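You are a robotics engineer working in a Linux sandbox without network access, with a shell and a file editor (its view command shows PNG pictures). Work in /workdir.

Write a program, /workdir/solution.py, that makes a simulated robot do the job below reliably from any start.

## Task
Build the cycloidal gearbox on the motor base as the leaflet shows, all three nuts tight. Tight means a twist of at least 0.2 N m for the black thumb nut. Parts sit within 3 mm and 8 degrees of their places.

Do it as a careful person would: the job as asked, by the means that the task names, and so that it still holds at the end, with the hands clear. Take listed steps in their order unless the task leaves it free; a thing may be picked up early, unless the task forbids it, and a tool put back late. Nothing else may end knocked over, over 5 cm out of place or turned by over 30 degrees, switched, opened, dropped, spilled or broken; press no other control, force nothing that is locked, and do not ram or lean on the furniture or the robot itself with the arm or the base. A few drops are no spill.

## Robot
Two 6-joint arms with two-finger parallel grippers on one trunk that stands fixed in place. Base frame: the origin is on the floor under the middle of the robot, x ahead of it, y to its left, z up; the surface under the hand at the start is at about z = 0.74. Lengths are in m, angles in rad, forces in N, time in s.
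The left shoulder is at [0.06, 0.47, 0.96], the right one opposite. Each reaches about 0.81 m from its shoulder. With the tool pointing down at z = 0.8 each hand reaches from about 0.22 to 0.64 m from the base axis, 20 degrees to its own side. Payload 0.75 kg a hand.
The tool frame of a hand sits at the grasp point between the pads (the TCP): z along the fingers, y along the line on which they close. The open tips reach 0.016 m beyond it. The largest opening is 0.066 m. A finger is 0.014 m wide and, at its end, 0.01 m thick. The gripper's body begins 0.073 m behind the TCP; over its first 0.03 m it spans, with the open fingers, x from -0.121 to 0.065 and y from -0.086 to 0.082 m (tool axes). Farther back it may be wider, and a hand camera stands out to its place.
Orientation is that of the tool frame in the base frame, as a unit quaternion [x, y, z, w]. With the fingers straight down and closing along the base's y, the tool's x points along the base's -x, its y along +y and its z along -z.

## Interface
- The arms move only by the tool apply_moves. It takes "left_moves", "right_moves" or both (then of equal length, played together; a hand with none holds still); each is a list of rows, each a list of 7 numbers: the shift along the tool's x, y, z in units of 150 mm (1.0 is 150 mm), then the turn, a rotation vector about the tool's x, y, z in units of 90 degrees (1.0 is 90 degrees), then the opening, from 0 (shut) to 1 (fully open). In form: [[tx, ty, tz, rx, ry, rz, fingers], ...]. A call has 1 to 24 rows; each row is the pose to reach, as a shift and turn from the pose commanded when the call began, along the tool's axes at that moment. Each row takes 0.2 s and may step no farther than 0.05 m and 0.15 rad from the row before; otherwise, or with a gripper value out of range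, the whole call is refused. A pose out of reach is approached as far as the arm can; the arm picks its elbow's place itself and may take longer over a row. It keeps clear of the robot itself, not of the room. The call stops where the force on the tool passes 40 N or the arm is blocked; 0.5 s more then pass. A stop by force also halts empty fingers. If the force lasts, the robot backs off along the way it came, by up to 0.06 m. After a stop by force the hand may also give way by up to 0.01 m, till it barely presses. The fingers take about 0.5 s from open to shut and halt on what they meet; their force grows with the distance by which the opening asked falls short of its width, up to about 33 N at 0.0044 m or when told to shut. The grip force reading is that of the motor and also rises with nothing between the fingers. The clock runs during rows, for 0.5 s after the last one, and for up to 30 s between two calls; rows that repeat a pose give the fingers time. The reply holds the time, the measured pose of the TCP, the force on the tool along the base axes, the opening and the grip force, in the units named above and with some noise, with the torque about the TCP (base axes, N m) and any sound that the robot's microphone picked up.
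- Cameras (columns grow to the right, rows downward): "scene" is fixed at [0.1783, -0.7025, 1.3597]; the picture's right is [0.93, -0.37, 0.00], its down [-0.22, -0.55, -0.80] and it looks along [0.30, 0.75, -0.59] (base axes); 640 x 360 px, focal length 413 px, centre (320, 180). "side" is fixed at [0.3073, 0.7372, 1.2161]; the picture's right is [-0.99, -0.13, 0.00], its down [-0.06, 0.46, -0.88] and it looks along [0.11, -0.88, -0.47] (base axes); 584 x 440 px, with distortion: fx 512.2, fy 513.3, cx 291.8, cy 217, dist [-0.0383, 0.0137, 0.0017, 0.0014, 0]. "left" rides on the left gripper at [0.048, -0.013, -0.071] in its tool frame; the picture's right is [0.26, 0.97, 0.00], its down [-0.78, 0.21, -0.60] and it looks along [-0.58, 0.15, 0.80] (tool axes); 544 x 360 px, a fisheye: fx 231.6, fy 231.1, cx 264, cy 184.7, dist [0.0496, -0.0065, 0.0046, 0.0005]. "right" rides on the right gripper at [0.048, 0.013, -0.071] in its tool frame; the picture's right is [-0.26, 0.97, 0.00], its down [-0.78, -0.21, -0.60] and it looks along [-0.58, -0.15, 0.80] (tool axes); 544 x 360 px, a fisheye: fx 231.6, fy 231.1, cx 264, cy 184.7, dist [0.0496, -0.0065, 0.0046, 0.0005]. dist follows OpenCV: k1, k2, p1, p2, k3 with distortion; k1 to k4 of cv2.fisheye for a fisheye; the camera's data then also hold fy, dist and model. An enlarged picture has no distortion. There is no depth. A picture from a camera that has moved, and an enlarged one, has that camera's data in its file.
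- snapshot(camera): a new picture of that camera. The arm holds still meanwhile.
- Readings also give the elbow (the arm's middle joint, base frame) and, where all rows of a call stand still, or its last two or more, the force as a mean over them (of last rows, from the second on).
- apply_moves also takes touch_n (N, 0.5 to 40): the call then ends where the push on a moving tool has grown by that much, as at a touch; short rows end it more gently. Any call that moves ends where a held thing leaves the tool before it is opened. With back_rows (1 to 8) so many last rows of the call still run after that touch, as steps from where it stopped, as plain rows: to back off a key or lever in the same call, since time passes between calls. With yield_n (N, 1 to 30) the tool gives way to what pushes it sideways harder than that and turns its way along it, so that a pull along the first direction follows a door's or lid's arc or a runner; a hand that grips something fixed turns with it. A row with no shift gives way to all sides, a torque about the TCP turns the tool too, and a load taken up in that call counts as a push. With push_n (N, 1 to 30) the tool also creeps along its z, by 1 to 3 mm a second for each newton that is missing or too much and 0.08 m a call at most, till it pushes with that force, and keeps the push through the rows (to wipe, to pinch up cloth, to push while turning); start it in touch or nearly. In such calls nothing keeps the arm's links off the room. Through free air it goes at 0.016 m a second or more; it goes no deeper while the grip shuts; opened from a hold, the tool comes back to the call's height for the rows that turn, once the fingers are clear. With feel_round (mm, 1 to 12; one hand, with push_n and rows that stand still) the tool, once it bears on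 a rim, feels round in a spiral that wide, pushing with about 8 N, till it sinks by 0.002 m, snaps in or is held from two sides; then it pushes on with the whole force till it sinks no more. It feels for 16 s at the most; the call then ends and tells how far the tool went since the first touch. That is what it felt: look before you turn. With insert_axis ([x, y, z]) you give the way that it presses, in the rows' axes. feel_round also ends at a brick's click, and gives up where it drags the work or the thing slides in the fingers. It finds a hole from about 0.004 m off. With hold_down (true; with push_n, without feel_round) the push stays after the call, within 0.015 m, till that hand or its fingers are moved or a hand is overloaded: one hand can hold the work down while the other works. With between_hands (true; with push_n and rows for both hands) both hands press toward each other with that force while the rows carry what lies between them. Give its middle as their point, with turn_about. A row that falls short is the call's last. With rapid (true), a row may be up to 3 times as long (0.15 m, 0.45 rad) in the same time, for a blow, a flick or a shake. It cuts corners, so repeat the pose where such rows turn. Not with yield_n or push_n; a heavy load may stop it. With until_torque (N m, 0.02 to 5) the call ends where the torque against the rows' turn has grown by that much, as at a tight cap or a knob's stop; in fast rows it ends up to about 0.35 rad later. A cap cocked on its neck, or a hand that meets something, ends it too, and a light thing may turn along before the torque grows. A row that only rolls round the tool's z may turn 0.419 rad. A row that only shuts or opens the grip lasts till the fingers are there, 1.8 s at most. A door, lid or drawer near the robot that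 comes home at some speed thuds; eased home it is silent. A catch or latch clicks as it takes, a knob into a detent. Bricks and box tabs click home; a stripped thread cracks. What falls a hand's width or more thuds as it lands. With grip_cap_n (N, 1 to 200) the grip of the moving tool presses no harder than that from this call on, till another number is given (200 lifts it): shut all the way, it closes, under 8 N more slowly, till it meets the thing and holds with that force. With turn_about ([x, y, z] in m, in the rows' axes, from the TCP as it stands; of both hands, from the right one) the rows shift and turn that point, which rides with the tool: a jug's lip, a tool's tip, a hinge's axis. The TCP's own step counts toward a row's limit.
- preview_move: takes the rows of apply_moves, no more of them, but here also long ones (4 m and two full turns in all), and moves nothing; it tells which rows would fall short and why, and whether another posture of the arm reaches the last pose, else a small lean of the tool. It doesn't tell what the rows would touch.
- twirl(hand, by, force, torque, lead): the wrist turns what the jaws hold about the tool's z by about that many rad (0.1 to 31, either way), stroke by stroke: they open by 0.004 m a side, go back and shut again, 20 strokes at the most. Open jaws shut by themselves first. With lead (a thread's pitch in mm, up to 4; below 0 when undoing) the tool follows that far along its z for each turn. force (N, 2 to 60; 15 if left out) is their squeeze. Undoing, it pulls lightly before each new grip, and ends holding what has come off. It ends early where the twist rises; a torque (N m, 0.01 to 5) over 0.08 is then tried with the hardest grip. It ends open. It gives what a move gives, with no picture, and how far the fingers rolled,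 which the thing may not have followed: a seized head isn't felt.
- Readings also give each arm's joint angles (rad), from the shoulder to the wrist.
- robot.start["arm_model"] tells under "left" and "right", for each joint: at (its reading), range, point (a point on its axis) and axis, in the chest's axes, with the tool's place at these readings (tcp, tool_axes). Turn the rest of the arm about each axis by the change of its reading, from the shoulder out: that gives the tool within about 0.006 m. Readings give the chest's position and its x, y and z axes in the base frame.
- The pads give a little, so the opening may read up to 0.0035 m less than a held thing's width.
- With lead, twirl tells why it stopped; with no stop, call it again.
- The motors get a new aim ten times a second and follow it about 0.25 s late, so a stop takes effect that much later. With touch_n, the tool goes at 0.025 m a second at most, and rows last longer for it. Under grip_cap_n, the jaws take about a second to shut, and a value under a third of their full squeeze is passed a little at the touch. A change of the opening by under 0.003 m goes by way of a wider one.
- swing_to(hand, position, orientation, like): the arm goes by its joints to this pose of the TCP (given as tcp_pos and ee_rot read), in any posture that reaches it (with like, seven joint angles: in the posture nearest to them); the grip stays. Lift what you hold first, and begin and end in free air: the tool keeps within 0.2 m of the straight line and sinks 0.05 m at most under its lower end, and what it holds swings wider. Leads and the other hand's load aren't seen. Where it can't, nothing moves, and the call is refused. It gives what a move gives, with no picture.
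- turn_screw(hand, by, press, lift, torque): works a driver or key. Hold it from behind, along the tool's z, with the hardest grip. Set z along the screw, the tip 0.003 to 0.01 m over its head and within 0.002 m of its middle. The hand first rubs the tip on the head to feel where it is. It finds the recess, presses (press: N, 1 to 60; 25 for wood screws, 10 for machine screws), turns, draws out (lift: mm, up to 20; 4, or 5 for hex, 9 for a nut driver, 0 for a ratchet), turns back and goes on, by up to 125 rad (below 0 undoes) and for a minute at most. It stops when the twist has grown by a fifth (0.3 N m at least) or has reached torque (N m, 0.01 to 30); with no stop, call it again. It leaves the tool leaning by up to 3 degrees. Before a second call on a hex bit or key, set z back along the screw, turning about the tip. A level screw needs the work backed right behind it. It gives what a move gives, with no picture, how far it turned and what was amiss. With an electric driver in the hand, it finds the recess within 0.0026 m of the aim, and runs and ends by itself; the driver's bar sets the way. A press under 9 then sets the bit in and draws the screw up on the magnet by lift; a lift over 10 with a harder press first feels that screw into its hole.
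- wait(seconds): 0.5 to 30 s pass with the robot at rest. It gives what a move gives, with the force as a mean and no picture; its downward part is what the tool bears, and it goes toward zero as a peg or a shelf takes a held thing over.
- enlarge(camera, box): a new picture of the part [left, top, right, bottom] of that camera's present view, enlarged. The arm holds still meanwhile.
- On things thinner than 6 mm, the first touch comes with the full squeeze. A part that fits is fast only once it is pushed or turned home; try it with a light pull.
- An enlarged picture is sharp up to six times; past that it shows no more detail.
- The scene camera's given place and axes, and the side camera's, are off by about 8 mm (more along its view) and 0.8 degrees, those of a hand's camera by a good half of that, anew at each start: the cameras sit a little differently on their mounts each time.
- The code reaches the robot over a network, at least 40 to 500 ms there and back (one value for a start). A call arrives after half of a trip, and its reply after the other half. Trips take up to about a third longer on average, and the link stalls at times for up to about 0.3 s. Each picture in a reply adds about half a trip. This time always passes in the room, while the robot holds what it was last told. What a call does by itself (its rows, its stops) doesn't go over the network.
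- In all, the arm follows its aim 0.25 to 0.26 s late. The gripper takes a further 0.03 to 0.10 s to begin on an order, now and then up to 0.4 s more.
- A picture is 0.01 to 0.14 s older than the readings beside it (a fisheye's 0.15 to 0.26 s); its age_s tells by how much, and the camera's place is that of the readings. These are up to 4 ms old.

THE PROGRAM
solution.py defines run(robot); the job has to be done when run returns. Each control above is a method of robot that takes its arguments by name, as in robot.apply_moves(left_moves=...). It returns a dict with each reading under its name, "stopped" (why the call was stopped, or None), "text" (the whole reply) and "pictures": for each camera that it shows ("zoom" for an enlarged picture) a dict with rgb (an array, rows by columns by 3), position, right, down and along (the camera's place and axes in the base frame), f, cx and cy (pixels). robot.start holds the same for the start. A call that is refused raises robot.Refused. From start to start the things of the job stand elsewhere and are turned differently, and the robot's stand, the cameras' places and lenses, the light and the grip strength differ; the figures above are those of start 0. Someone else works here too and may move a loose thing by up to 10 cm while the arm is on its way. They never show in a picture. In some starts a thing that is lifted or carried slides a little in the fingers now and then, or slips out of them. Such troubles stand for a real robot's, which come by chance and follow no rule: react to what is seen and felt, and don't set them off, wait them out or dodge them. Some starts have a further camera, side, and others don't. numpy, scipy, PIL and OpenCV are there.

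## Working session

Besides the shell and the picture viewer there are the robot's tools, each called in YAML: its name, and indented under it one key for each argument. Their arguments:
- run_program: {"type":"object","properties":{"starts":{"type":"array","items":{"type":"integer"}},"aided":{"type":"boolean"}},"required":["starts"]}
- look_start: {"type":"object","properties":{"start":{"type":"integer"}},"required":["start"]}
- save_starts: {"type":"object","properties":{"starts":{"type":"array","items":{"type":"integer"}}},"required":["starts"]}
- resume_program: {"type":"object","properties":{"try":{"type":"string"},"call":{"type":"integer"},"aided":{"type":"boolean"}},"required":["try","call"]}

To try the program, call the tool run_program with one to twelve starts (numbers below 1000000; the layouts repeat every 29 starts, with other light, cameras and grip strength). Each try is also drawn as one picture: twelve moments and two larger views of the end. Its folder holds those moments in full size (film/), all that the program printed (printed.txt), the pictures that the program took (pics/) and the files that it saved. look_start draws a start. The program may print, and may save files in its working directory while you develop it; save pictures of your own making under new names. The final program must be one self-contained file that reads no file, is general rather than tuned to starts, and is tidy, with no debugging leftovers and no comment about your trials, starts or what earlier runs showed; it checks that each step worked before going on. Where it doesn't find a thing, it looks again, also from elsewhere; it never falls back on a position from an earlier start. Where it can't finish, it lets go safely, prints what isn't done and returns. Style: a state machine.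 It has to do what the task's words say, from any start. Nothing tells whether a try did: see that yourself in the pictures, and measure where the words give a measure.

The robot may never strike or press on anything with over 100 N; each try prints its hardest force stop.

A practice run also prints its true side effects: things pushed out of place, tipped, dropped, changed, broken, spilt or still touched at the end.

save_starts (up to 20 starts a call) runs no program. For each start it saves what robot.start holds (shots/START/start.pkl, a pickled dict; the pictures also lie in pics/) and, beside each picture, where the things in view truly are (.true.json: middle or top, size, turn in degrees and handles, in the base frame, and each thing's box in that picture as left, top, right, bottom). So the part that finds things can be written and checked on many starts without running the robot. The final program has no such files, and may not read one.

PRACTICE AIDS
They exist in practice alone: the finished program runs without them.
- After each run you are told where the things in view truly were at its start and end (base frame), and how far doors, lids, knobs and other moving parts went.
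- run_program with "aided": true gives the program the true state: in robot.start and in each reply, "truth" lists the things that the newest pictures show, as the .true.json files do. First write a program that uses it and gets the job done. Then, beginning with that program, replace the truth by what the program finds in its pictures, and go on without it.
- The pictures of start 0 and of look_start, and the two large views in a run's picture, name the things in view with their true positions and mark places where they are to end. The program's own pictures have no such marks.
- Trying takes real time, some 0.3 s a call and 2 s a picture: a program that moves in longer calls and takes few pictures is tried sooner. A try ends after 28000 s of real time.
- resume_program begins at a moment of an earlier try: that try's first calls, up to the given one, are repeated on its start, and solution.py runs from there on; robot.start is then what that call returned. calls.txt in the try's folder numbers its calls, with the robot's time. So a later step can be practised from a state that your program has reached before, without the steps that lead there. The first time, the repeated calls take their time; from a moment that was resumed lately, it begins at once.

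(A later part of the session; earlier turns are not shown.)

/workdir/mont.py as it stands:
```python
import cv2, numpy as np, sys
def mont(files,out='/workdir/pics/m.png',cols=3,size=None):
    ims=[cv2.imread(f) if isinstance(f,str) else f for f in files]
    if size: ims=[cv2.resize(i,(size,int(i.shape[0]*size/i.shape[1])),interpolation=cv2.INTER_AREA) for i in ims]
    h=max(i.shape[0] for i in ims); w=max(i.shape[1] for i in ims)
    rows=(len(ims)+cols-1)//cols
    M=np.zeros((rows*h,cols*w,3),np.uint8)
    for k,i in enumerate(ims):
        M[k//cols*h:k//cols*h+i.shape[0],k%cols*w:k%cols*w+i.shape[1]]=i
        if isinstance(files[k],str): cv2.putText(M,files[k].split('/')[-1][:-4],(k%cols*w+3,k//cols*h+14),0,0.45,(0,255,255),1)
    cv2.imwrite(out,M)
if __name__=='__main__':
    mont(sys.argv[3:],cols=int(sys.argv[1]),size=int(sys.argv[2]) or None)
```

```bash
cd /workdir && cat src/a_core.py src/b_vision.py
```

```text
import cv2
import numpy as np
from scipy.optimize import least_squares
from scipy.spatial import ConvexHull
from scipy.spatial.transform import Rotation

MM = 0.001
UP = np.array([0.0, 0.0, 1.0])
TABLE = 0.74


# ---------------------------------------------------------------- rigid motions

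def turn(vector):
    return cv2.Rodrigues(np.asarray(vector, float))[0]


def turn_of(matrix):
    return Rotation.from_matrix(matrix).as_rotvec()


def rot_y(angle):
    c, s = np.cos(angle), np.sin(angle)
    return np.array([[c, 0, s], [0, 1, 0], [-s, 0, c]])


def rot_z(angle):
    c, s = np.cos(angle), np.sin(angle)
    return np.array([[c, -s, 0], [s, c, 0], [0, 0, 1]])


def polar(radius, angle):
    return np.stack([radius * np.cos(angle), radius * np.sin(angle)], -1)


def wrap(angle, period=2 * np.pi):
    return (angle + period / 2) % period - period / 2


def length(vectors):
    return np.linalg.norm(vectors, axis=-1)


class Pose:
    """A place p and axes R. a @ b chains two poses, a(points) maps points."""

    def __init__(self, p=(0, 0, 0), R=np.eye(3)):
        self.p, self.R = np.array(p, float), R

    def __matmul__(self, other):
        return Pose(self(other.p), self.R @ other.R)

    def __call__(self, points):
        return np.asarray(points) @ self.R.T + self.p

    def inverse(self):
        return Pose(-self.p @ self.R, self.R.T)

    def shifted(self, shift):
        return Pose(self.p + shift, self.R)

    def nudged(self, step):
        """Shifted by step[:3] and turned about its own origin by step[3:], in the outer axes."""
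        return Pose(self.p + step[:3], turn(step[3:]) @ self.R)

    def minus(self, other):
        return np.r_[self.p - other.p, turn_of(self.R @ other.R.T)]

    @property
    def yaw(self):
        return np.arctan2(self.R[1, 0] - self.R[0, 1], self.R[0, 0] + self.R[1, 1])

    @property
    def lean(self):
        return np.arccos(np.clip(self.R[2, 2], -1, 1))


# ---------------------------------------------------------------- kinematics

SIDES = {"left": 1, "right": -1}
UPPER_ARM, FOREARM, HAND = np.array([0.05955, 0, 0.3]), 0.3, 0.1998
ELBOW_BEND = np.arctan2(UPPER_ARM[0], UPPER_ARM[2])
POINTING_DOWN = np.diag([-1.0, 1.0, -1.0])


def chain(shoulder, q):
    """Tool pose, a point on each joint's axis, and the axes."""
    waist = rot_z(q[0])
    upper = waist @ rot_y(q[1])
    fore = upper @ rot_y(q[2])
    rolled = fore @ rot_z(q[3])
    hand = rolled @ rot_y(q[4]) @ rot_z(q[5])
    elbow = shoulder + upper @ UPPER_ARM
    wrist = elbow + fore[:, 2] * FOREARM
    points = np.array([shoulder, shoulder, elbow, wrist, wrist, wrist])
    axes = np.array([UP, upper[:, 1], upper[:, 1], fore[:, 2], rolled[:, 1], hand[:, 2]])
    return Pose(wrist + hand[:, 2] * HAND, hand), points, axes


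def jacobian(shoulder, q):
    tool, points, axes = chain(shoulder, q)
    return np.vstack([np.cross(axes, tool.p - points).T, axes.T])


def solve_joints(shoulder, tool):
    """The elbow-up joint angles for a tool pose, or None where it is out of reach."""
    wrist = tool.p - tool.R[:, 2] * HAND - shoulder
    upper = length(UPPER_ARM)
    cosine = (wrist @ wrist - upper ** 2 - FOREARM ** 2) / (2 * upper * FOREARM)
    if abs(cosine) > 1:
        return None
    bend = np.arccos(cosine)
    waist = np.arctan2(wrist[1], wrist[0])
    lift = (np.arctan2(length(wrist[:2]), wrist[2]) - ELBOW_BEND
            - np.arctan2(FOREARM * np.sin(bend), upper + FOREARM * cosine))
    elbow = bend + ELBOW_BEND
    m = (rot_z(waist) @ rot_y(lift + elbow)).T @ tool.R
    return np.array([waist, lift, elbow, np.arctan2(m[1, 2], m[0, 2]),
                     np.arccos(np.clip(m[2, 2], -1, 1)), np.arctan2(m[2, 1], -m[2, 0])])


def gravity_torques(q):
    """Rough torque of the links' weight at each joint."""
    tool, points, axes = chain(np.zeros(3), q)
    links = ((8, points[2] / 2, 2), (9, (points[2] + points[3]) / 2, 3), (9, points[3] + 0.09 * tool.R[:, 2], 6))
    torques = np.zeros(6)
    for weight, centre, joints in links:
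        arm = centre - points[:joints]
        torques[:joints] += weight * (arm[:, 0] * axes[:joints, 1] - arm[:, 1] * axes[:joints, 0])
    return torques


def leaning(heading, tilt, spin=0.0):
    """Tool axes with the fingers tilted from straight down toward a heading."""
    return rot_z(heading) @ rot_y(-tilt) @ POINTING_DOWN @ rot_z(spin)


def camera_mount(side):
    along = np.array([-0.5772, 0.1532 * side, 0.8021])
    along /= length(along)
    right = np.array([0.2558 * side, 0.9667, 0.0])
    right -= along * (along @ right)
    right /= length(right)
    return Pose([0.0481, -0.01275 * side, -0.0709], np.array([right, np.cross(along, right), along]).T)


# ---------------------------------------------------------------- pictures

def picture_pose(picture):
    u, _, v = np.linalg.svd(np.array([picture["right"], picture["down"], picture["along"]], float).T)
    return Pose(picture["position"], u @ v)


class View:
    """A picture with its lens and the pose that it was taken from."""

    def __init__(self, picture, pose):
        self.pose = pose
        self.rgb = np.ascontiguousarray(picture["rgb"])
        self.size = np.array(self.rgb.shape[1::-1])
        self.focal = np.array([picture["f"], picture.get("fy") or picture["f"]])
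        self.centre = np.array([picture["cx"], picture["cy"]]) - 0.5
        self.fisheye = picture.get("model") == "fisheye"
        self.dist = picture.get("dist")
        self.covered = np.zeros(self.rgb.shape[:2], np.uint8)
        self.blurs = {}

    def tones(self, blur=0.8):
        """The logarithm of the colours, in which an edge is as strong in shade as in light."""
        if blur not in self.blurs:
            self.blurs[blur] = cv2.GaussianBlur(np.log(self.rgb.astype(np.float32) + 12), (0, 0), blur)
        return self.blurs[blur]

    def project(self, points):
        c = (np.asarray(points) - self.pose.p) @ self.pose.R
        if self.fisheye:
            off = np.maximum(np.hypot(c[..., 0], c[..., 1]), 1e-9)
            angle = np.arctan2(off, c[..., 2])
            bent = angle * np.polyval(np.r_[self.dist[::-1], 1], angle * angle)
            return self.centre + self.focal * c[..., :2] * (bent / off)[..., None]
        return self.centre + self.focal * c[..., :2] / np.maximum(c[..., 2:], 1e-4)

    def scale(self, point):
        """Pixels to the metre at a point."""
        return self.focal[0] / length(point - self.pose.p)

    def sample(self, image, pixels):
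        flat = np.clip(pixels, -9, 9999).astype(np.float32).reshape(-1, 2)
        padded = np.resize(flat, (-(-len(flat) // 512), 512, 2))
        values = cv2.remap(image, padded, None, cv2.INTER_LINEAR, borderMode=cv2.BORDER_REPLICATE)
        return values.reshape(-1, *image.shape[2:])[:len(flat)].reshape(pixels.shape[:-1] + image.shape[2:])

    def shows(self, pixels):
        inside = ((pixels > 3) & (pixels < self.size - 4)).all(-1)
        return inside & (self.sample(self.covered, pixels) == 0)

    def cover(self, points, margin=3):
        """Marks the outline of these points as hiding what lies behind it."""
        ahead = (points - self.pose.p) @ self.pose.R[:, 2] > 0.005
        if ahead.sum() > 2:
            hull = cv2.convexHull(np.clip(self.project(points[ahead]), -9999, 9999).astype(np.int32))
            cv2.fillConvexPoly(self.covered, hull, 255)
            cv2.polylines(self.covered, [hull], True, 255, 2 * margin)


# ---------------------------------------------------------------- shapes made of edges

def hidden(points, eye, solids):
    """Which points an upright cylinder (x, y, radius, foot, top) hides from the eye."""
    if not len(solids):
        return np.zeros(len(points), bool)
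    solids = np.asarray(solids)[:, None]
    ray = eye - points
    rise = np.where(abs(ray[:, 2]) < 1e-9, 1e-9, ray[:, 2])
    a, b = (np.clip((solids[..., k] - points[:, 2]) / rise, 0, 1) for k in (3, 4))
    low, high = np.minimum(a, b), np.maximum(a, b)
    gap = solids[..., :2] - points[:, :2]
    nearest = np.clip((gap * ray[:, :2]).sum(-1) / ((ray[:, :2] ** 2).sum(-1) + 1e-12), low, high)
    return ((high > low + 1e-6) & (length(gap - nearest[..., None] * ray[:, :2]) < solids[..., 2])).any(0)


class Shape:
    """The creases and round walls of a thing. It is described in mm and kept in m."""

    def __init__(self, spacing=1.2):
        self.spacing = spacing
        self.creases = np.zeros((0, 4, 3))
        self.walls = []
        self.solids = []

    def add(self, points, tangents, face, other_face):
        rows = np.stack(np.broadcast_arrays(points * MM, tangents, face, other_face), 1)
        self.creases = np.concatenate([self.creases, rows])
        return self

    def turned(self, profile, at=(0, 0), arc=(0, 2 * np.pi)):
        """A lathe profile of (radius, height), up the outside and inward. Its ends are no edges."""
        profile = np.array(profile, float)
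        steps = np.diff(profile, axis=0)
        normals = steps[:, ::-1] * [1, -1] / length(steps)[:, None]
        for k, (radius, z) in enumerate(profile[1:-1]):
            count = max(10, int((arc[1] - arc[0]) * radius / self.spacing))
            out = np.c_[polar(1, arc[0] + (np.arange(count) + 0.5) * (arc[1] - arc[0]) / count), np.zeros(count)]
            self.add(out * radius + [*at, z], np.cross(UP, out), *(out * n[0] + UP * n[1] for n in normals[k:k + 2]))
        for (r0, z0), (r1, z1) in zip(profile, profile[1:]):
            if r0 == r1 and z1 > z0:
                self.walls.append(np.array([*at, r0, z0, z1]) * MM)
                self.solid(at, r0, z0, z1)
        return self

    def solid(self, at, radius, foot, top):
        self.solids.append(np.array([*at, radius - 0.3, foot + 0.2, top - 0.2]) * MM)
        return self

    def line(self, a, b, face, other_face):
        a, b = np.array(a, float), np.array(b, float)
        count = max(1, int(length(b - a) / self.spacing))
        share = (np.arange(count)[:, None] + 0.5) / count
        return self.add(a + share * (b - a), (b - a) / length(b - a), face, other_face)

    def prism(self, outline, foot, top, upright_edges=False):
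        """An anticlockwise outline, drawn up from foot to top."""
        ahead = np.roll(outline, -1, 0)
        faces = np.cross(np.c_[ahead - outline, np.zeros(len(outline))], UP)
        faces /= length(faces)[:, None]
        for k, (a, b) in enumerate(zip(outline, ahead)):
            self.line([*a, foot], [*b, foot], faces[k], -UP).line([*a, top], [*b, top], faces[k], UP)
            if upright_edges:
                self.line([*a, foot + 1], [*a, top - 1], faces[k], faces[k - 1])
        return self

    def edges(self, eye):
        """Points on the edges seen from the eye, their tangents, and a number for each."""
        points, tangents = self.creases[:, 0], self.creases[:, 1]
        ray = eye - points
        seen = (self.creases[:, 2:] * ray[:, None]).sum(-1).max(1) > 0.08 * length(ray)
        for x, y, radius, foot, top in self.walls:
            toward = eye[:2] - [x, y]
            count = max(1, int((top - foot) / MM / self.spacing))
            heights = foot + (np.arange(count) + 0.5) / count * (top - foot)
            for sign in (1, -1):
                angle = np.arctan2(toward[1], toward[0]) + sign * np.arccos(min(radius / length(toward), 1))
                points = np.r_[points, np.c_[np.tile([x, y] + polar(radius, angle), (count, 1)), heights]]
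                tangents = np.r_[tangents, np.tile(UP, (count, 1))]
                seen = np.r_[seen, np.full(count, length(toward) > 1.5 * radius)]
        numbers = np.nonzero(seen)[0]
        numbers = numbers[~hidden(points[numbers], eye, self.solids)]
        return points[numbers], tangents[numbers], numbers


# ---------------------------------------------------------------- fitting shapes to pictures

def outline_in(view, shape, pose, solids=()):
    """Where the shape's visible edges fall in a view: points, pixels, normals and numbers."""
    points, tangents, numbers = shape.edges(pose.inverse()(view.pose.p))
    points = pose(points)
    pixels = view.project(points)
    along = view.project(points + 1e-4 * tangents @ pose.R.T) - pixels
    normals = along[:, ::-1] * [-1, 1] / np.maximum(length(along), 1e-9)[:, None]
    keep = ~hidden(points, view.pose.p, solids)
    if len(points):
        keep &= view.shows(pixels)
    return points[keep], pixels[keep], normals[keep], numbers[keep]


def edges_across(view, pixels, normals, reach, count=5):
    """The strongest edges along each normal: their distances in pixels and their weights."""
    steps = np.arange(-reach - 1, reach + 1.01, 0.5)
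    lanes = np.array([-1.5, 0, 1.5])[:, None, None, None] * (normals[:, ::-1] * [-1, 1])[:, None]
    profile = view.sample(view.tones(), pixels[:, None] + steps[:, None] * normals[:, None] + lanes).mean(0)
    slope = np.sqrt(((profile[:, 2:] - profile[:, :-2]) ** 2).mean(-1))
    before, here, after = slope[:, :-2], slope[:, 1:-1], slope[:, 2:]
    places = steps[2:-2] + 0.25 * np.clip((before - after) / np.minimum(before - 2 * here + after, -1e-9), -1, 1)
    peaks = here * ((here >= before) & (here > after))
    best = np.argsort(-peaks, 1)[:, :count]
    peaks = np.take_along_axis(peaks, best, 1)
    weights = peaks ** 3 / (peaks ** 3 + 0.015 ** 3) * np.sqrt(np.minimum(peaks / 0.08, 1))
    return np.take_along_axis(places, best, 1), weights


class Fit:
    """A shape's pose refined on the edges in some views, from a guess with known spreads.

    score is the share of the visible edges that were found, information what they tell of the pose."""

    def __init__(self, shape, views, guess, spread, widths=(1.5, 0.8, 0.4, 0.2), solids=()):
        self.pose, self.score, self.count, self.information = guess, 0.0, 0, np.zeros((6, 6))
        prior = np.diag(1 / np.square(spread)) if np.ndim(spread) == 1 else spread
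        for width in widths:
            rows = [row for view in views for row in self.measure(view, shape, width * MM, solids)]
            if not rows:
                return
            slopes, places, weights, sigmas = (np.concatenate(column) for column in zip(*rows))
            drift, step = self.pose.minus(guess), np.zeros(6)
            for _ in range(12):
                belief = weights * np.exp(-0.5 * ((places - (slopes @ step)[:, None]) / sigmas[:, None]) ** 2)
                belief /= belief.sum(1, keepdims=True) + 0.1
                scaled = slopes / (2 * sigmas[:, None]) ** 2
                self.information = (scaled * belief.sum(1)[:, None]).T @ slopes
                step = np.linalg.solve(self.information + prior, scaled.T @ (belief * places).sum(1) - prior @ drift)
            self.pose = self.pose.nudged(step)
            self.score, self.count = belief.sum(1).mean(), len(belief)

    def measure(self, view, shape, width, solids):
        points, pixels, normals, _ = outline_in(view, shape, self.pose, solids)
        if len(points) >= 4:
            sigma = max(0.6, width * view.scale(self.pose.p))
            places, weights = edges_across(view, pixels, normals, int(3 * sigma) + 2)
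            shifts = np.stack([((view.project(points + 1e-5 * axis) - pixels) * normals).sum(1) / 1e-5
                               for axis in np.eye(3)], 1)
            yield np.c_[shifts, np.cross(points - self.pose.p, shifts)], places, weights, np.full(len(points), sigma)


def edge_votes(view, shape, pose, shifts, width, solids=(), most=150):
    """For each shift of the pose: the sum of edge strength under the shape's edges, and their count."""
    points, _, normals, _ = outline_in(view, shape, pose, solids)
    if len(points) < 4:
        return np.zeros(len(shifts)), np.zeros(len(shifts))
    pick = np.unique(np.linspace(0, len(points) - 1, most).astype(int))
    blur = round(float(np.clip(width * view.scale(pose.p), 0.8, 6)) * 2) / 2
    pixels = view.project(points[pick] + shifts[:, None])
    across = normals[pick] * blur
    tones = view.tones(blur)
    rise = view.sample(tones, pixels + across) - view.sample(tones, pixels - across)
    run = view.sample(tones, pixels + across[:, ::-1] * [-1, 1]) - view.sample(tones, pixels - across[:, ::-1] * [-1, 1])
    rise, run = (rise ** 2).mean(-1), (run ** 2).mean(-1)
    shown = view.shows(pixels)
    return ((rise - run) / (rise + run + 0.04 ** 2) * shown).sum(1), shown.sum(1)


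def grid(reach, step):
    """Level shifts that fill a disc."""
    line = np.arange(-int(reach / step), int(reach / step) + 1) * step
    shifts = np.stack(np.meshgrid(line, line, [0.0]), -1).reshape(-1, 3)
    return shifts[length(shifts) <= reach + 1e-9]


def scan(shape, views, poses, shifts, width, solids=()):
    """The best of the poses under each of the shifts, and its score."""
    best = (-1.0, poses[0])
    for pose in poses:
        votes, counts = np.sum([edge_votes(view, shape, pose, shifts, width, solids) for view in views], 0)
        scores = votes / (np.maximum(counts, 0.7 * counts.max()) + 5)
        if scores.max() > best[0]:
            best = (scores.max(), pose.shifted(shifts[scores.argmax()]))
    return best[1], best[0]
```

```bash
cd /workdir && cat src/c_shapes.py src/d_arm.py
```

```text
# ---------------------------------------------------------------- the gearbox (mm)

PLATE = 0.062
HOLES = polar(33.0, np.arange(7) * 2 * np.pi / 7 - np.pi / 2)
POSTS = polar(58.0, np.arange(3) * 2 * np.pi / 3)
LOBES = np.arange(6) * np.pi / 3
ECCENTRIC = 2.0
ALWAYS = np.array([1.0, 0.0, -1.0])


def base_shape():
    shape = Shape(2.0).turned([(0, -13.7), (68, -13.7), (68, -0.8), (67.2, 0), (0, 0)])
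    shape.turned([(0, -61.6), (67.9, -61.6), (67.9, -61)])
    for hole in HOLES:
        shape.turned([(8, 0), (6.35, 0), (5.15, -1.4), (5.15, -9)], hole)
    for post in POSTS:
        shape.prism(post + polar(5.85, LOBES), 0, 27.5, upright_edges=True).solid(post, 5.3, 0, 27.5)
        shape.turned([(2.9, 29), (2.9, 47)], post)
    return shape.turned([(4, 1), (4, 15)]).turned([(2, 18), (2, 29)])


def roller_shape():
    return Shape(0.8).turned([(3.8, 0), (5, 1.2), (5, 35.8), (3.8, 37), (0, 37)])


def cam_shape():
    """Its flat faces +x, and its bore is shifted that way."""
    shape = Shape(0.6).turned([(8, 0), (9, 1), (9, 21), (8, 22), (0, 22)])
    for radius, flat, z in ((4.9, 3.7, 22), (4.25, 3.05, 21.4)):
        corner = np.arccos(flat / radius)
        shape.turned([(radius + 1, z), (radius, z), (0, z - 1)], (ECCENTRIC, 0), (corner, 2 * np.pi - corner))
        ends = polar(radius, np.array([-corner, corner])) + [ECCENTRIC, 0]
        shape.line([*ends[0], z], [*ends[1], z], UP, UP)
    return shape


def disc_shape():
    """A lobe points along +x."""
    angles = np.arange(144) * np.pi / 72
    shape = Shape().prism(polar(27.45 + 1.98 * np.cos(6 * angles) - 0.18 * np.cos(12 * angles), angles), 0.6, 9.6)
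    shape.solid((0, 0), 25, 0, 10).turned([(13, 10), (12, 10), (12, 21.6), (9.2, 21.6), (9.2, 15)])
    for hole in polar(18.5, LOBES):
        shape.turned([(9, 9.7), (4.95, 9.7), (4.95, 5)], hole)
    return shape


def flange_shape():
    """A pin stands on +x."""
    shape = Shape().turned([(0, 20.5), (23, 20.5), (23, 24.6), (22.5, 25.1), (9.9, 25.1), (9.9, 54.5), (8.4, 56), (0, 56)])
    for pin in polar(18.5, LOBES):
        shape.turned([(1.5, 0), (2.5, 1), (2.5, 20.5)], pin)
    return shape


def cover_shape():
    """A corner points along +x. The plate is clear, so that its lower edges show all round."""
    outline = []
    for post in POSTS:
        heading = np.arctan2(post[1], post[0])
        outline += [*(post + polar(9, heading + np.linspace(-0.95, 0.95, 9))), polar(41.5, heading + np.pi / 3)]
    shape = Shape(1.5).prism(np.array(outline), 0, 6)
    shape.creases[:, 3] = UP
    for post in POSTS:
        shape.turned([(9, 6), (3.6, 6), (3.6, 2)], post).turned([(9, 0), (5.3, 0), (0, 0)], post)
    return shape.turned([(30, 6), (17.9, 6), (17.9, 19.4), (10.3, 19.7), (10.3, 6)])


def nut_shape():
    return Shape(0.8).turned([(0, 0.4), (7.4, 0.4), (7.4, 6.8), (12.8, 6.8), (12.8, 16.2), (3.3, 16.6), (3.3, 10)])


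# ---------------------------------------------------------------- the gripper (mm, tool axes)

TIP = np.array([2.5, 0.0, 16.0])
SPAN = 0.066


def finger_section(depth, width, side):
    """The corners of a finger's cross-section, so far behind its tip."""
    back, front = -2.5 - 0.334 * depth, 7.6 + 0.204 * depth
    inner, outer = width / MM / 2 + 0.09 * depth, width / MM / 2 + 1.7 + 0.428 * depth
    return np.array([[x, side * y, TIP[2] - depth] for x in (back, front) for y in (inner, outer)])


def fingers_shape(width):
    shape = Shape(1.0)
    for side in (1, -1):
        tip, root = finger_section(0, width, side), finger_section(30, width, side)
        for a, b in ((tip[0], tip[2]), (tip[0], root[0]), (tip[3], root[3])):
            shape.line(a, b, ALWAYS, ALWAYS)
    return shape


def finger_hulls(width):
    """Convex pieces, in m, that together hold both fingers."""
    for side in (1, -1):
        yield np.r_[finger_section(0, width, side), finger_section(50, width, side)] * MM
        inner, outer = side * (width / MM / 2 + 4), side * (width / MM / 2 + 26)
        yield np.array([[x, y, z] for x, z in ((-20, -32), (19, -32), (30, -42), (30, -62), (-30, -62))
                        for y in (inner, outer)]) * MM


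# ---------------------------------------------------------------- one arm

class Trouble(Exception):
    """A step did not go as it should."""


class Arm:
    """One arm: its readings, a model of their errors, and moves that allow for joint friction."""

    LOW = np.array([-3.0, -1.75, 0.55, -2.9, 0.15, -2.95])
    HIGH = np.array([3.0, 1.2, 2.9, 2.9, 2.12, 2.95])
    # The root's shift and turn, joint offsets, sag under gravity, the camera's shift and turn.
    ERROR_SPREAD = np.r_[[0.003] * 3, 0.004, 0.004, 0.03, 0.02, 0.02, [0.05] * 3,
                         0.001, 0.002, 0.005, 0.005, [0.006] * 3, [0.008] * 3]
    # How far the command leads a joint that moves up or down, and the part that grows with its load.
    LEAD = np.array([[2, -1, 0, 3, 2, 3], [-2, -14, 0, -3, -5, -3]]) * MM
    LEAD_BY_LOAD = np.array([[0, -0.5, 0, 0, 0, 0], [0, -3.5, -3.0, 0, 0, 0]]) * MM

    def __init__(self, robot, name):
        self.robot, self.name, self.side = robot, name, SIDES[name]
        self.signs = np.array([-self.side, 1, 1, -self.side, 1, -self.side])
        self.shoulder = np.add(robot.start["chest position"], robot.start["arm_model"][name]["point"][1])
        self.lens = robot.start["pictures"][name]
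        self.errors = np.zeros(len(self.ERROR_SPREAD))
        self.sightings = []
        self.opening = 1.0
        self.read(robot.start)
        self.aim = self.q.copy()

    # Readings and their errors.

    def read(self, reply):
        q = np.array(reply[self.name + "_joint angles"])[[0, 1, 3, 4, 5, 6]] * self.signs
        tool = Pose(reply[self.name + "_tcp_pos"], Rotation.from_quat(reply[self.name + "_ee_rot"]).as_matrix())
        weights = np.repeat([6.0, 0.75], 3)
        slopes = jacobian(self.shoulder, q) * weights[:, None]
        gap = tool.minus(chain(self.shoulder, q)[0]) * weights
        self.q = q + np.linalg.solve(slopes.T @ slopes + np.eye(6), slopes.T @ gap)
        self.width = reply[self.name + "_width"]
        self.reply = reply
        return reply

    def offsets(self, q, errors):
        return np.r_[0, errors[6:11]] + np.r_[0, errors[11:15], 0] * gravity_torques(q)

    def root(self, errors):
        return Pose(self.shoulder).nudged(errors[:6])

    def tool_at(self, q, errors=None):
        errors = self.errors if errors is None else errors
        return self.root(errors) @ chain(np.zeros(3), q + self.offsets(q, errors))[0]

    def mount(self, errors=None):
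        return camera_mount(self.side).nudged((self.errors if errors is None else errors)[15:])

    @property
    def tool(self):
        return self.tool_at(self.q)

    def joints_for(self, tool):
        """The readings at which the tool truly has this pose, or None where the arm cannot take it."""
        q = solve_joints(np.zeros(3), self.root(self.errors).inverse() @ tool)
        if q is None:
            return None
        q = wrap(q - self.offsets(q, self.errors))
        return q if (q > self.LOW).all() and (q < self.HIGH).all() else None

    def heading(self, point):
        return np.arctan2(*(point - self.shoulder)[1::-1])

    def within_reach(self, tool):
        """The joints for this pose, drawn toward the shoulder as far as need be."""
        inward = -np.r_[polar(1, self.heading(tool.p)), 0]
        for distance in np.arange(0, 0.4, 0.003):
            q = self.joints_for(tool.shifted(inward * distance))
            if q is not None:
                return q
        raise Trouble("the %s arm cannot take a pose" % self.name)

    def note(self, view, fit, landmark):
        """Keeps a sighting of the base, or of the fingers, for the calibration."""
        axes = np.kron(np.eye(2), view.pose.R)
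        floor = np.diag(np.repeat([2e-4, 1e-3], 3) ** 2)
        spread = np.linalg.inv(axes.T @ fit.information @ axes + np.eye(6)) + floor
        self.sightings.append((view.q, landmark, view.pose.inverse() @ fit.pose, np.linalg.cholesky(np.linalg.inv(spread)).T))

    def misfits(self, errors, base):
        """How far each sighting is from what these errors imply, in its own spreads."""
        camera = self.mount(errors).inverse()
        rows = [errors / self.ERROR_SPREAD]
        for q, landmark, seen, weights in self.sightings:
            thing = self.tool_at(q, errors).inverse() @ base if landmark == "base" else Pose()
            rows.append(weights @ (camera @ thing).minus(seen))
        return np.concatenate(rows)

    # Pictures.

    def photograph(self, points=None):
        """The camera's whole view, or an enlargement that holds these points."""
        reply = (self.robot.snapshot(camera=self.name) if points is None
                 else self.robot.enlarge(camera=self.name, box=self.frame(points)))
        picture, = reply["pictures"].values()
        view = View(picture, Pose())
        view.q, view.width = self.q, self.width
        view.turn = turn_of((chain(self.shoulder, self.q)[0] @ camera_mount(self.side)).R.T @ picture_pose(picture).R)
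        return self.register(view)

    def register(self, view):
        """Gives a view the pose that the error model now implies, and masks the fingers in it."""
        tool = self.tool_at(view.q)
        view.pose = tool @ self.mount() @ Pose(R=turn(view.turn if length(view.turn) > 0.01 else np.zeros(3)))
        view.covered[:] = 0
        for hull in finger_hulls(view.width):
            view.cover(tool(hull))
        return view

    def frame(self, points):
        lens = View(self.lens, self.tool @ self.mount())
        pixels = np.clip(lens.project(points), 0, lens.size)
        low, high = pixels.min(0), pixels.max(0)
        half = min(max((high - low).max() / 2 + 3, 35), 150)
        centre = np.clip((low + high) / 2, half, lens.size - half)
        return [int(v) for v in np.r_[centre - half, centre + half]]

    # Moves.

    def swing(self, q):
        """Goes through free air by the joints. This also makes the command known."""
        tool = chain(self.shoulder, q)[0]
        like = np.insert(q * self.signs, 2, 0.0)
        self.read(self.robot.swing_to(hand=self.name, position=tool.p.tolist(), like=like.tolist(),
                                      orientation=Rotation.from_matrix(tool.R).as_quat().tolist()))
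        self.aim = q.copy()

    def send(self, aims, openings=None, **options):
        """Plays joint commands as rows, with rows in between where a step would be too long."""
        openings = [self.opening] * len(aims) if openings is None else openings
        rows, last = [], self.aim
        for aim, opening in zip(aims, openings):
            step = chain(self.shoulder, aim)[0].minus(chain(self.shoulder, last)[0])
            count = int(max(length(step[:3]) / 0.046, length(step[3:]) / 0.14)) + 1
            rows += [(last + (aim - last) * (k + 1) / count, opening) for k in range(count)]
            last = aim
        for first in range(0, len(rows), 20):
            batch = rows[first:first + 20]
            start = chain(self.shoulder, self.aim)[0].inverse()
            steps = [(start @ chain(self.shoulder, aim)[0], opening) for aim, opening in batch]
            moves = [[*(step.p / 0.15), *(turn_of(step.R) / (np.pi / 2)), opening] for step, opening in steps]
            self.read(self.robot.apply_moves(**{self.name + "_moves": np.array(moves).tolist()}, **options))
            self.aim, self.opening = batch[-1]
            if self.reply["stopped"]:
                break
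        return self.reply

    def lead(self, q):
        return self.LEAD + self.LEAD_BY_LOAD * gravity_torques(q)

    def follow(self, path, settle=1, **options):
        """Moves through joint readings, each command leading its joint by the friction."""
        path = np.array([self.q, *path])
        ways, aims, anchor = np.full(6, -1), [], path[0].copy()
        kept = self.aim - self.q
        for k, q in enumerate(path):
            ahead = path[min(k + 1, len(path) - 1)]
            moving = abs(ahead - anchor) > 4e-4
            ways = np.where(moving, ahead < anchor, ways)
            anchor = np.where(moving, ahead, anchor)
            aims.append(q + np.where(ways < 0, kept, self.lead(q)[ways, range(6)]))
        return self.send(aims + aims[-1:] * settle, **options)

    def line(self, goal, speed, start=None):
        """Joint readings along the straight way to a tool pose, at so many m/s."""
        start = start or self.tool
        way = goal.minus(start)
        count = int(max(length(way[:3]), length(way[3:]) * 0.15) / (0.2 * speed)) + 1
        return [self.within_reach(start.nudged(way * (k + 1) / count)) for k in range(count)]

    def arc(self, q, start=None):
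        """Joint readings on the direct way to q."""
        start = self.q if start is None else start
        pace = abs(q - start) / [0.07, 0.07, 0.08, 0.12, 0.12, 0.13]
        return list(np.linspace(start, q, int(pace.max()) + 2)[1:])

    def travel(self, goal, height, **options):
        """Goes up to a height, across, and down to a tool pose."""
        def raised(pose):
            return pose.shifted(UP * max(0.0, height - pose.p[2]))

        path = self.line(raised(self.tool), 0.12)
        path += [self.within_reach(raised(self.tool_at(q))) for q in self.arc(self.within_reach(raised(goal)), path[-1])]
        path += self.line(goal, 0.1, self.tool_at(path[-1]))
        return self.follow(path, settle=2, **options)

    def settle_at(self, goal, speed=0.03, tolerance=0.0004, tries=3):
        """Brings the tool to a pose in free air, correcting until the readings agree."""
        for _ in range(tries):
            self.follow(self.line(goal, speed))
            miss = self.tool.minus(goal)
            if length(miss[:3] * [1, 1, 0.4]) < tolerance and length(miss[3:]) < 0.01:
                break

    def set_width(self, width, **options):
        return self.send([self.aim] * 2, [float(np.clip(width / SPAN, 0, 1))] * 2, **options)



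def calibrate(arms, base):
    """Fits the arms' error models and the base's pose to all sightings. Returns that pose."""
    def base_at(x):
        return Pose([x[0], x[1], TABLE + PLATE], rot_z(x[2]))

    def misfits(x):
        return np.concatenate([arm.misfits(errors, base_at(x)) for arm, errors in zip(arms, np.split(x[3:], len(arms)))])

    x = np.concatenate([base.p[:2], [base.yaw]] + [arm.errors for arm in arms])
    x = least_squares(misfits, x, x_scale=0.01, max_nfev=15).x
    for arm, errors in zip(arms, np.split(x[3:], len(arms))):
        arm.errors = errors
    return base_at(x)
```

```bash
cd /workdir && cat src/e_find.py src/f_plan.py devlog.py dev.py
```

```text
# ---------------------------------------------------------------- finding things

BASE = base_shape()


def ball(centre, radius):
    return centre + radius * np.r_[np.eye(3), -np.eye(3)]


def find_ring(view):
    """Looks all over a view for the base's ring of seven dark holes."""
    step = 0.002
    plane = np.stack(np.meshgrid(np.arange(0.15, 0.8, step), np.arange(-0.45, 0.45, step), TABLE + PLATE,
                                 indexing="ij"), -1)[:, :, 0]
    pixels = view.project(plane)
    top = view.sample(view.tones(), pixels).mean(-1)
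    dark = np.clip(cv2.GaussianBlur(top, (0, 0), 4) - cv2.GaussianBlur(top, (0, 0), 1.3), -0.1, 0.15) * view.shows(pixels)
    dark -= cv2.GaussianBlur(dark, (0, 0), 4)
    rings = []
    for size in (0.92, 0.96, 1.0, 1.04, 1.08):
        for yaw in np.arange(-4, 5) * 2 * np.pi / 63:
            holes = np.round(HOLES @ rot_z(yaw)[:2, :2].T * size * MM / step).astype(int)
            darkness = np.array([np.roll(dark, -hole, (0, 1)) for hole in holes])
            darkness = darkness.mean(0) - 0.7 * darkness.std(0)
            middle = plane.reshape(-1, 3)[darkness.argmax()]
            rings.append((darkness.max(), Pose(view.pose.p + (middle - view.pose.p) / size, rot_z(yaw))))
    return max(rings, key=lambda found: found[0])[1]


def fit_base(view, ring):
    """The ring of holes is the same after a seventh of a turn: the posts tell which turn is right."""
    fits = [Fit(BASE, [view], ring @ Pose(R=rot_z(k * 2 * np.pi / 7)), [0.01] * 3 + [0.06] * 3, (2.5, 2, 1.5, 1, 0.7, 0.4))
            for k in range(7)]
    return max(fits, key=lambda fit: fit.score)


def find_fingers(arm):
    """Fits the fingertips in their own hand's camera."""
    tool = arm.tool
    view = arm.photograph(tool(np.array([[0, y, z] for y in (-1, 1) for z in (0, 1)]) * [0, arm.width / 2 + 0.014, 0.025]))
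    view.pose = arm.mount()
    view.covered[:] = 0
    shape = fingers_shape(arm.width)
    shifts = np.concatenate([grid(0.014, 0.001) + [0, 0, z] for z in np.arange(-0.018, 0.019, 0.0015)])
    guess = scan(shape, [view], [Pose()], shifts, 0.001)[0]
    return view, Fit(shape, [view], guess, [0.005] * 3 + [0.01] * 3, (1, 0.6, 0.3, 0.2))



# ---------------------------------------------------------------- the parts

class Kind:
    """A kind of part, in mm: its bulk as (radius, foot, top) drums, and where the fingertips grip it."""

    def __init__(self, name, shape, drums, grip_radius, grip_height, symmetry):
        self.name, self.shape, self.drums = name, shape, np.array(drums) * MM
        self.radius, self.height = self.drums[:, 0].max(), self.drums[:, 2].max()
        self.grip_width, self.grip_height = 2 * grip_radius * MM, grip_height * MM
        self.symmetry = symmetry

    def hulls(self):
        """Points round each drum."""
        angles = np.arange(16) * np.pi / 8
        return [np.concatenate([np.c_[polar(radius, angles), np.full(16, z)] for z in (foot, top)])
                for radius, foot, top in self.drums]


ROLLER = Kind("roller", roller_shape(), [(5, 0, 37)], 5, 24, 0)
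CAM = Kind("cam", cam_shape(), [(9, 0, 22)], 9, 11, 1)
DISC = Kind("disc", disc_shape(), [(29.3, 0, 10), (12, 10, 22)], 12, 13.5, 6)
FLANGE = Kind("flange", flange_shape(), [(23, 0, 25), (9.9, 25, 56)], 9.9, 41, 6)
COVER = Kind("cover", cover_shape(), [(67, 0, 6), (17.9, 6, 20)], 17.9, 10, 3)
NUT = Kind("nut", nut_shape(), [(12.8, 0, 17)], 12.8, 9, 0)


class Thing:
    def __init__(self, kind, pose):
        self.kind, self.pose = kind, pose

    def drums(self):
        """Upright cylinders (x, y, radius, foot, top) that hold it."""
        x, y, z = self.pose.p
        return [(x, y, radius, z + foot, z + top) for radius, foot, top in self.kind.drums]


def base_drums(base):
    x, y, z = base.p
    drums = [(x, y, 0.068, TABLE, z), (x, y, 0.004, z, z + 0.031)]
    for post in base(np.c_[POSTS * MM, np.zeros(3)]):
        drums += [(*post[:2], 0.006, z, z + 0.0275), (*post[:2], 0.003, z, z + 0.049)]
    return drums


# ---------------------------------------------------------------- room for the hand

def box_corners(xs, ys, zs):
    return np.array([[x, y, z] for x in xs for y in ys for z in zs]) * MM


BODY = [box_corners((-35, 65), (-86, 86), (-73, -200)), box_corners((-121, 0), (-45, 45), (-73, -200))]


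class Room:
    """What stands on the table, as points, to tell how much room a pose leaves the hand."""

    def __init__(self, base, drums):
        self.base = base
        points = []
        for x, y, radius, foot, top in drums:
            for r in np.arange(radius, 0, -0.012):
                count = int(2 * np.pi * r / 0.007) + 4
                ring = [x, y] + polar(r, np.arange(count) * 2 * np.pi / count)
                points += [np.c_[ring, np.full(count, z)] for z in np.arange(top, foot, -0.008)[:4 if r == radius else 1]]
        self.points = np.concatenate(points)

    def gaps(self, tools, width):
        """For each tool pose, the gap to things on the table and the gap to the station's bounds."""
        pieces = [*finger_hulls(width), *BODY]
        planes = [np.unique(ConvexHull(piece).equations.round(6), axis=0) for piece in pieces]
        firsts = np.cumsum([0] + [len(faces) for faces in planes[:-1]])
        planes, corners = np.concatenate(planes), np.concatenate(pieces)
        gaps = []
        for tool in tools:
            near = self.points[length(self.points - tool.p) < 0.2]
            heights = tool.inverse()(near) @ planes[:, :3].T + planes[:, 3]
            things = np.maximum.reduceat(heights, firsts, 1).min() if len(near) else 1.0
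            ahead, aside, up = (tool(corners) - [*self.base.p[:2], TABLE]).T
            leaflet = (0.22 - ahead) * 0.87 + up * 0.5
            neighbours = np.maximum(0.35 - abs(aside), up - 0.22)
            gaps.append((min(things, up.min()), min(leaflet.min(), neighbours.min())))
        return np.array(gaps).reshape(-1, 2).T


# ---------------------------------------------------------------- choosing grips

HEADINGS = np.arange(36) * np.pi / 18
TILTS = np.array([-0.2, -0.1, 0, 0.1, 0.2, 0.3, 0.4, 0.5, 0.6, 0.7])


def gripping(kind, place, heading, tilt):
    """The tool's pose when it grips a part that stands at a place."""
    axes = leaning(heading, tilt)
    return Pose(place + UP * (kind.grip_height + 0.003 * abs(tilt)) - axes @ TIP * MM, axes)


def stance_costs(arm, room, kind, place, width):
    """The cost of holding a part at a place, for each tilt and heading."""
    costs = np.full((len(TILTS), len(HEADINGS)), np.inf)
    for row, tilt in enumerate(TILTS):
        tools, columns = [], []
        for column, heading in enumerate(HEADINGS):
            tool = gripping(kind, place, heading, tilt)
            q = arm.joints_for(tool.shifted(UP * 0.03))
            if q is not None and (q > arm.LOW + 0.1).all() and (q < arm.HIGH - 0.1).all():
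                tools.append(tool)
                columns.append(column)
                costs[row, column] = (2 * tilt ** 2 + 2 * max(0, -tilt) + 3 * max(0, 0.95 - q[2]) ** 2
                                      + 0.3 * q[3] ** 2 + 0.03 * q[5] ** 2)
        things, bounds = room.gaps(tools, width)
        costs[row, columns] += np.exp(np.minimum(2 - things / 0.002, 9)) + np.exp(np.minimum(-1 - bounds / 0.015, 9))
    return costs


def best_carry(pick_costs, place_costs, turns):
    """The cheapest way to carry a part, turning it by one of these angles: cost, heading, tilt and turn."""
    totals = np.array([pick_costs + np.roll(place_costs, -round(angle / HEADINGS[1]), 1) for angle in turns])
    which, row, column = np.unravel_index(totals.argmin(), totals.shape)
    return totals.min(), HEADINGS[column], TILTS[row], turns[which]

# ---- development only
import pickle as _pickle, time as _time, traceback as _tb, os as _os
np.set_printoptions(suppress=True,precision=4,linewidth=200)
class Logged:
    def __init__(s,robot):
        s.r=robot; s.start=robot.start; s.Refused=robot.Refused; s.log=[('start',{},s.strip(robot.start),0)]; s.notes=[]; s.t0=_time.time(); s.truth={}; s.see(robot.start)
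    def see(s,r):
        t=r.get('truth') or []
        if isinstance(t,dict): t=t.get('things',[])
        s.last_truth=t or getattr(s,'last_truth',[])
        for x in t: s.truth[(x['name'],tuple(np.round(x['centre'][:2],2)))]=x
    def strip(s,r):
        r=dict(r)
        if r.get('pictures'): r['pictures']={k:{a:b for a,b in p.items() if a!='rgb'} for k,p in r['pictures'].items()}
        return r
    def __getattr__(s,name):
        if name.startswith('__'): raise AttributeError(name)
        def f(**k):
            try: r=getattr(s.r,name)(**k)
            except s.Refused as e:
                s.log.append((name,k,{'refused':str(e)},_time.time()-s.t0)); raise
            s.see(r); s.log.append((name,k,s.strip(r),_time.time()-s.t0)); return r
        return f
    def n(s): return len(s.log)-1
    def keep(s,**k): s.notes.append(dict(n=s.n(),**k))
    def save(s): open('log.pkl','wb').write(_dumps((s.log,s.notes)))
    def checkpoint(s,job,name=None): open('ck_%s.pkl'%(name or s.n()),'wb').write(_dumps(job)); s.save()
class _P(_pickle.Pickler):
    def persistent_id(s,o):
        if isinstance(o,Logged): return ('robot',)
        if isinstance(o,Kind): return ('g',o.name.upper())
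        if isinstance(o,type) and globals().get(o.__name__) is o and o.__module__==Pose.__module__: return ('g',o.__name__)
def _dumps(x):
    import io; b=io.BytesIO(); _P(b,2).dump(x); return b.getvalue()
def _loads(path,robot=None,G=None):
    class U(_pickle.Unpickler):
        def persistent_load(s,i): return robot if i[0]=='robot' else (G or globals())[i[1]]
    return U(open(path,'rb')).load()
def run(robot):
    global LOGGED
    LOGGED=r=Logged(robot)
    try: main(r)
    except Exception: print(_tb.format_exc()[-1500:])
    finally: r.save(); print('calls',r.n(),'real %.0f s'%(_time.time()-r.t0))
import pickle,glob,os,sys,time
for f in sorted(glob.glob('/workdir/src/[a-h]_*.py')): exec(compile(open(f).read(),f,'exec'))
exec(open('/workdir/devlog.py').read())
from mont import mont
np.set_printoptions(suppress=True,precision=4,linewidth=200)
def draw(view,items,k=1,g=0.7,solids=()):
    im=(255*(view.rgb[:,:,::-1]/255.)**g).astype(np.uint8); im=cv2.resize(im,None,fx=k,fy=k,interpolation=cv2.INTER_CUBIC)
    for n,(shape,pose) in enumerate(items):
        for u in outline_in(view,shape,pose,solids)[1]: cv2.circle(im,tuple(np.round(((u+.5)*k-.5)*16).astype(int).tolist()),14,[(0,0,255),(0,255,255),(255,255,0),(255,0,255)][n%4],-1,cv2.LINE_AA,4)
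    return im
def crop(im,view,p,r,k=1,size=500):
    u=(view.project(p)+.5)*k; R=r*view.scale(p)*k
    return cv2.warpAffine(im,np.array([[size/2/R,0,size/2-u[0]*size/2/R],[0,size/2/R,size/2-u[1]*size/2/R]]),(size,size),flags=cv2.INTER_LINEAR)
def load(run):
    d=glob.glob(f'/workdir/runs/{run:03d}_*')[0] if isinstance(run,int) else run
    log,notes=_loads(d+'/log.pkl'); fs=sorted(glob.glob(d+'/pics/*.png'),key=lambda f:int(os.path.basename(f).split('_')[0])); 
    first=[f for f in fs if os.path.basename(f).startswith('000_')]; rest=fs[len(fs)-sum(len(l[2].get('pictures') or {}) for l in log[1:]):]; i=0
    for n,(name,k,r,t) in enumerate(log):
        for cam,p in (r.get('pictures') or {}).items():
            if n==0: p['file']=d+f'/pics/000_{cam}.png'
            else: p['file']=rest[i]; i+=1
    return log,notes
def pic(log,n,cam=None):
    P=log[n][2]['pictures']; p=dict(P[cam] if cam else list(P.values())[0]); p['rgb']=cv2.imread(p['file'])[:,:,::-1]; return p
loads=_loads

def noted(run,tags=None):
    log,notes=load(run); out=[]
    for n in notes:
        if 'view' in n and (tags is None or n['tag'] in tags):
            k=n['n']
            while not log[k][2].get('pictures'): k-=1
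            v=View(pic(log,k),n['view'][0]); v.q,v.width,v.turn=n['view'][1:4]; v.note=n; v.call=k
            if len(n['view'])>4: v.covered=cv2.imdecode(n['view'][4],0)
            out.append(v)
    return out
def shot(v,size=400,items=None,r=None,k=2):
    items=items or [(getattr(s,'shape',s),p) for s,p in v.note['items']]
    kind,p=v.note['items'][-1]; h=getattr(kind,'height',0); r=r or max(getattr(kind,'radius',.068),h/2)*1.25
    im=crop(draw(v,items,k),v,p(UP*h/2),r,k,size); cv2.putText(im,'%d %s'%(v.call,v.note['tag']),(2,12),0,.45,(0,255,255)); return im
if 'Job' not in globals():
    class Job: pass
```

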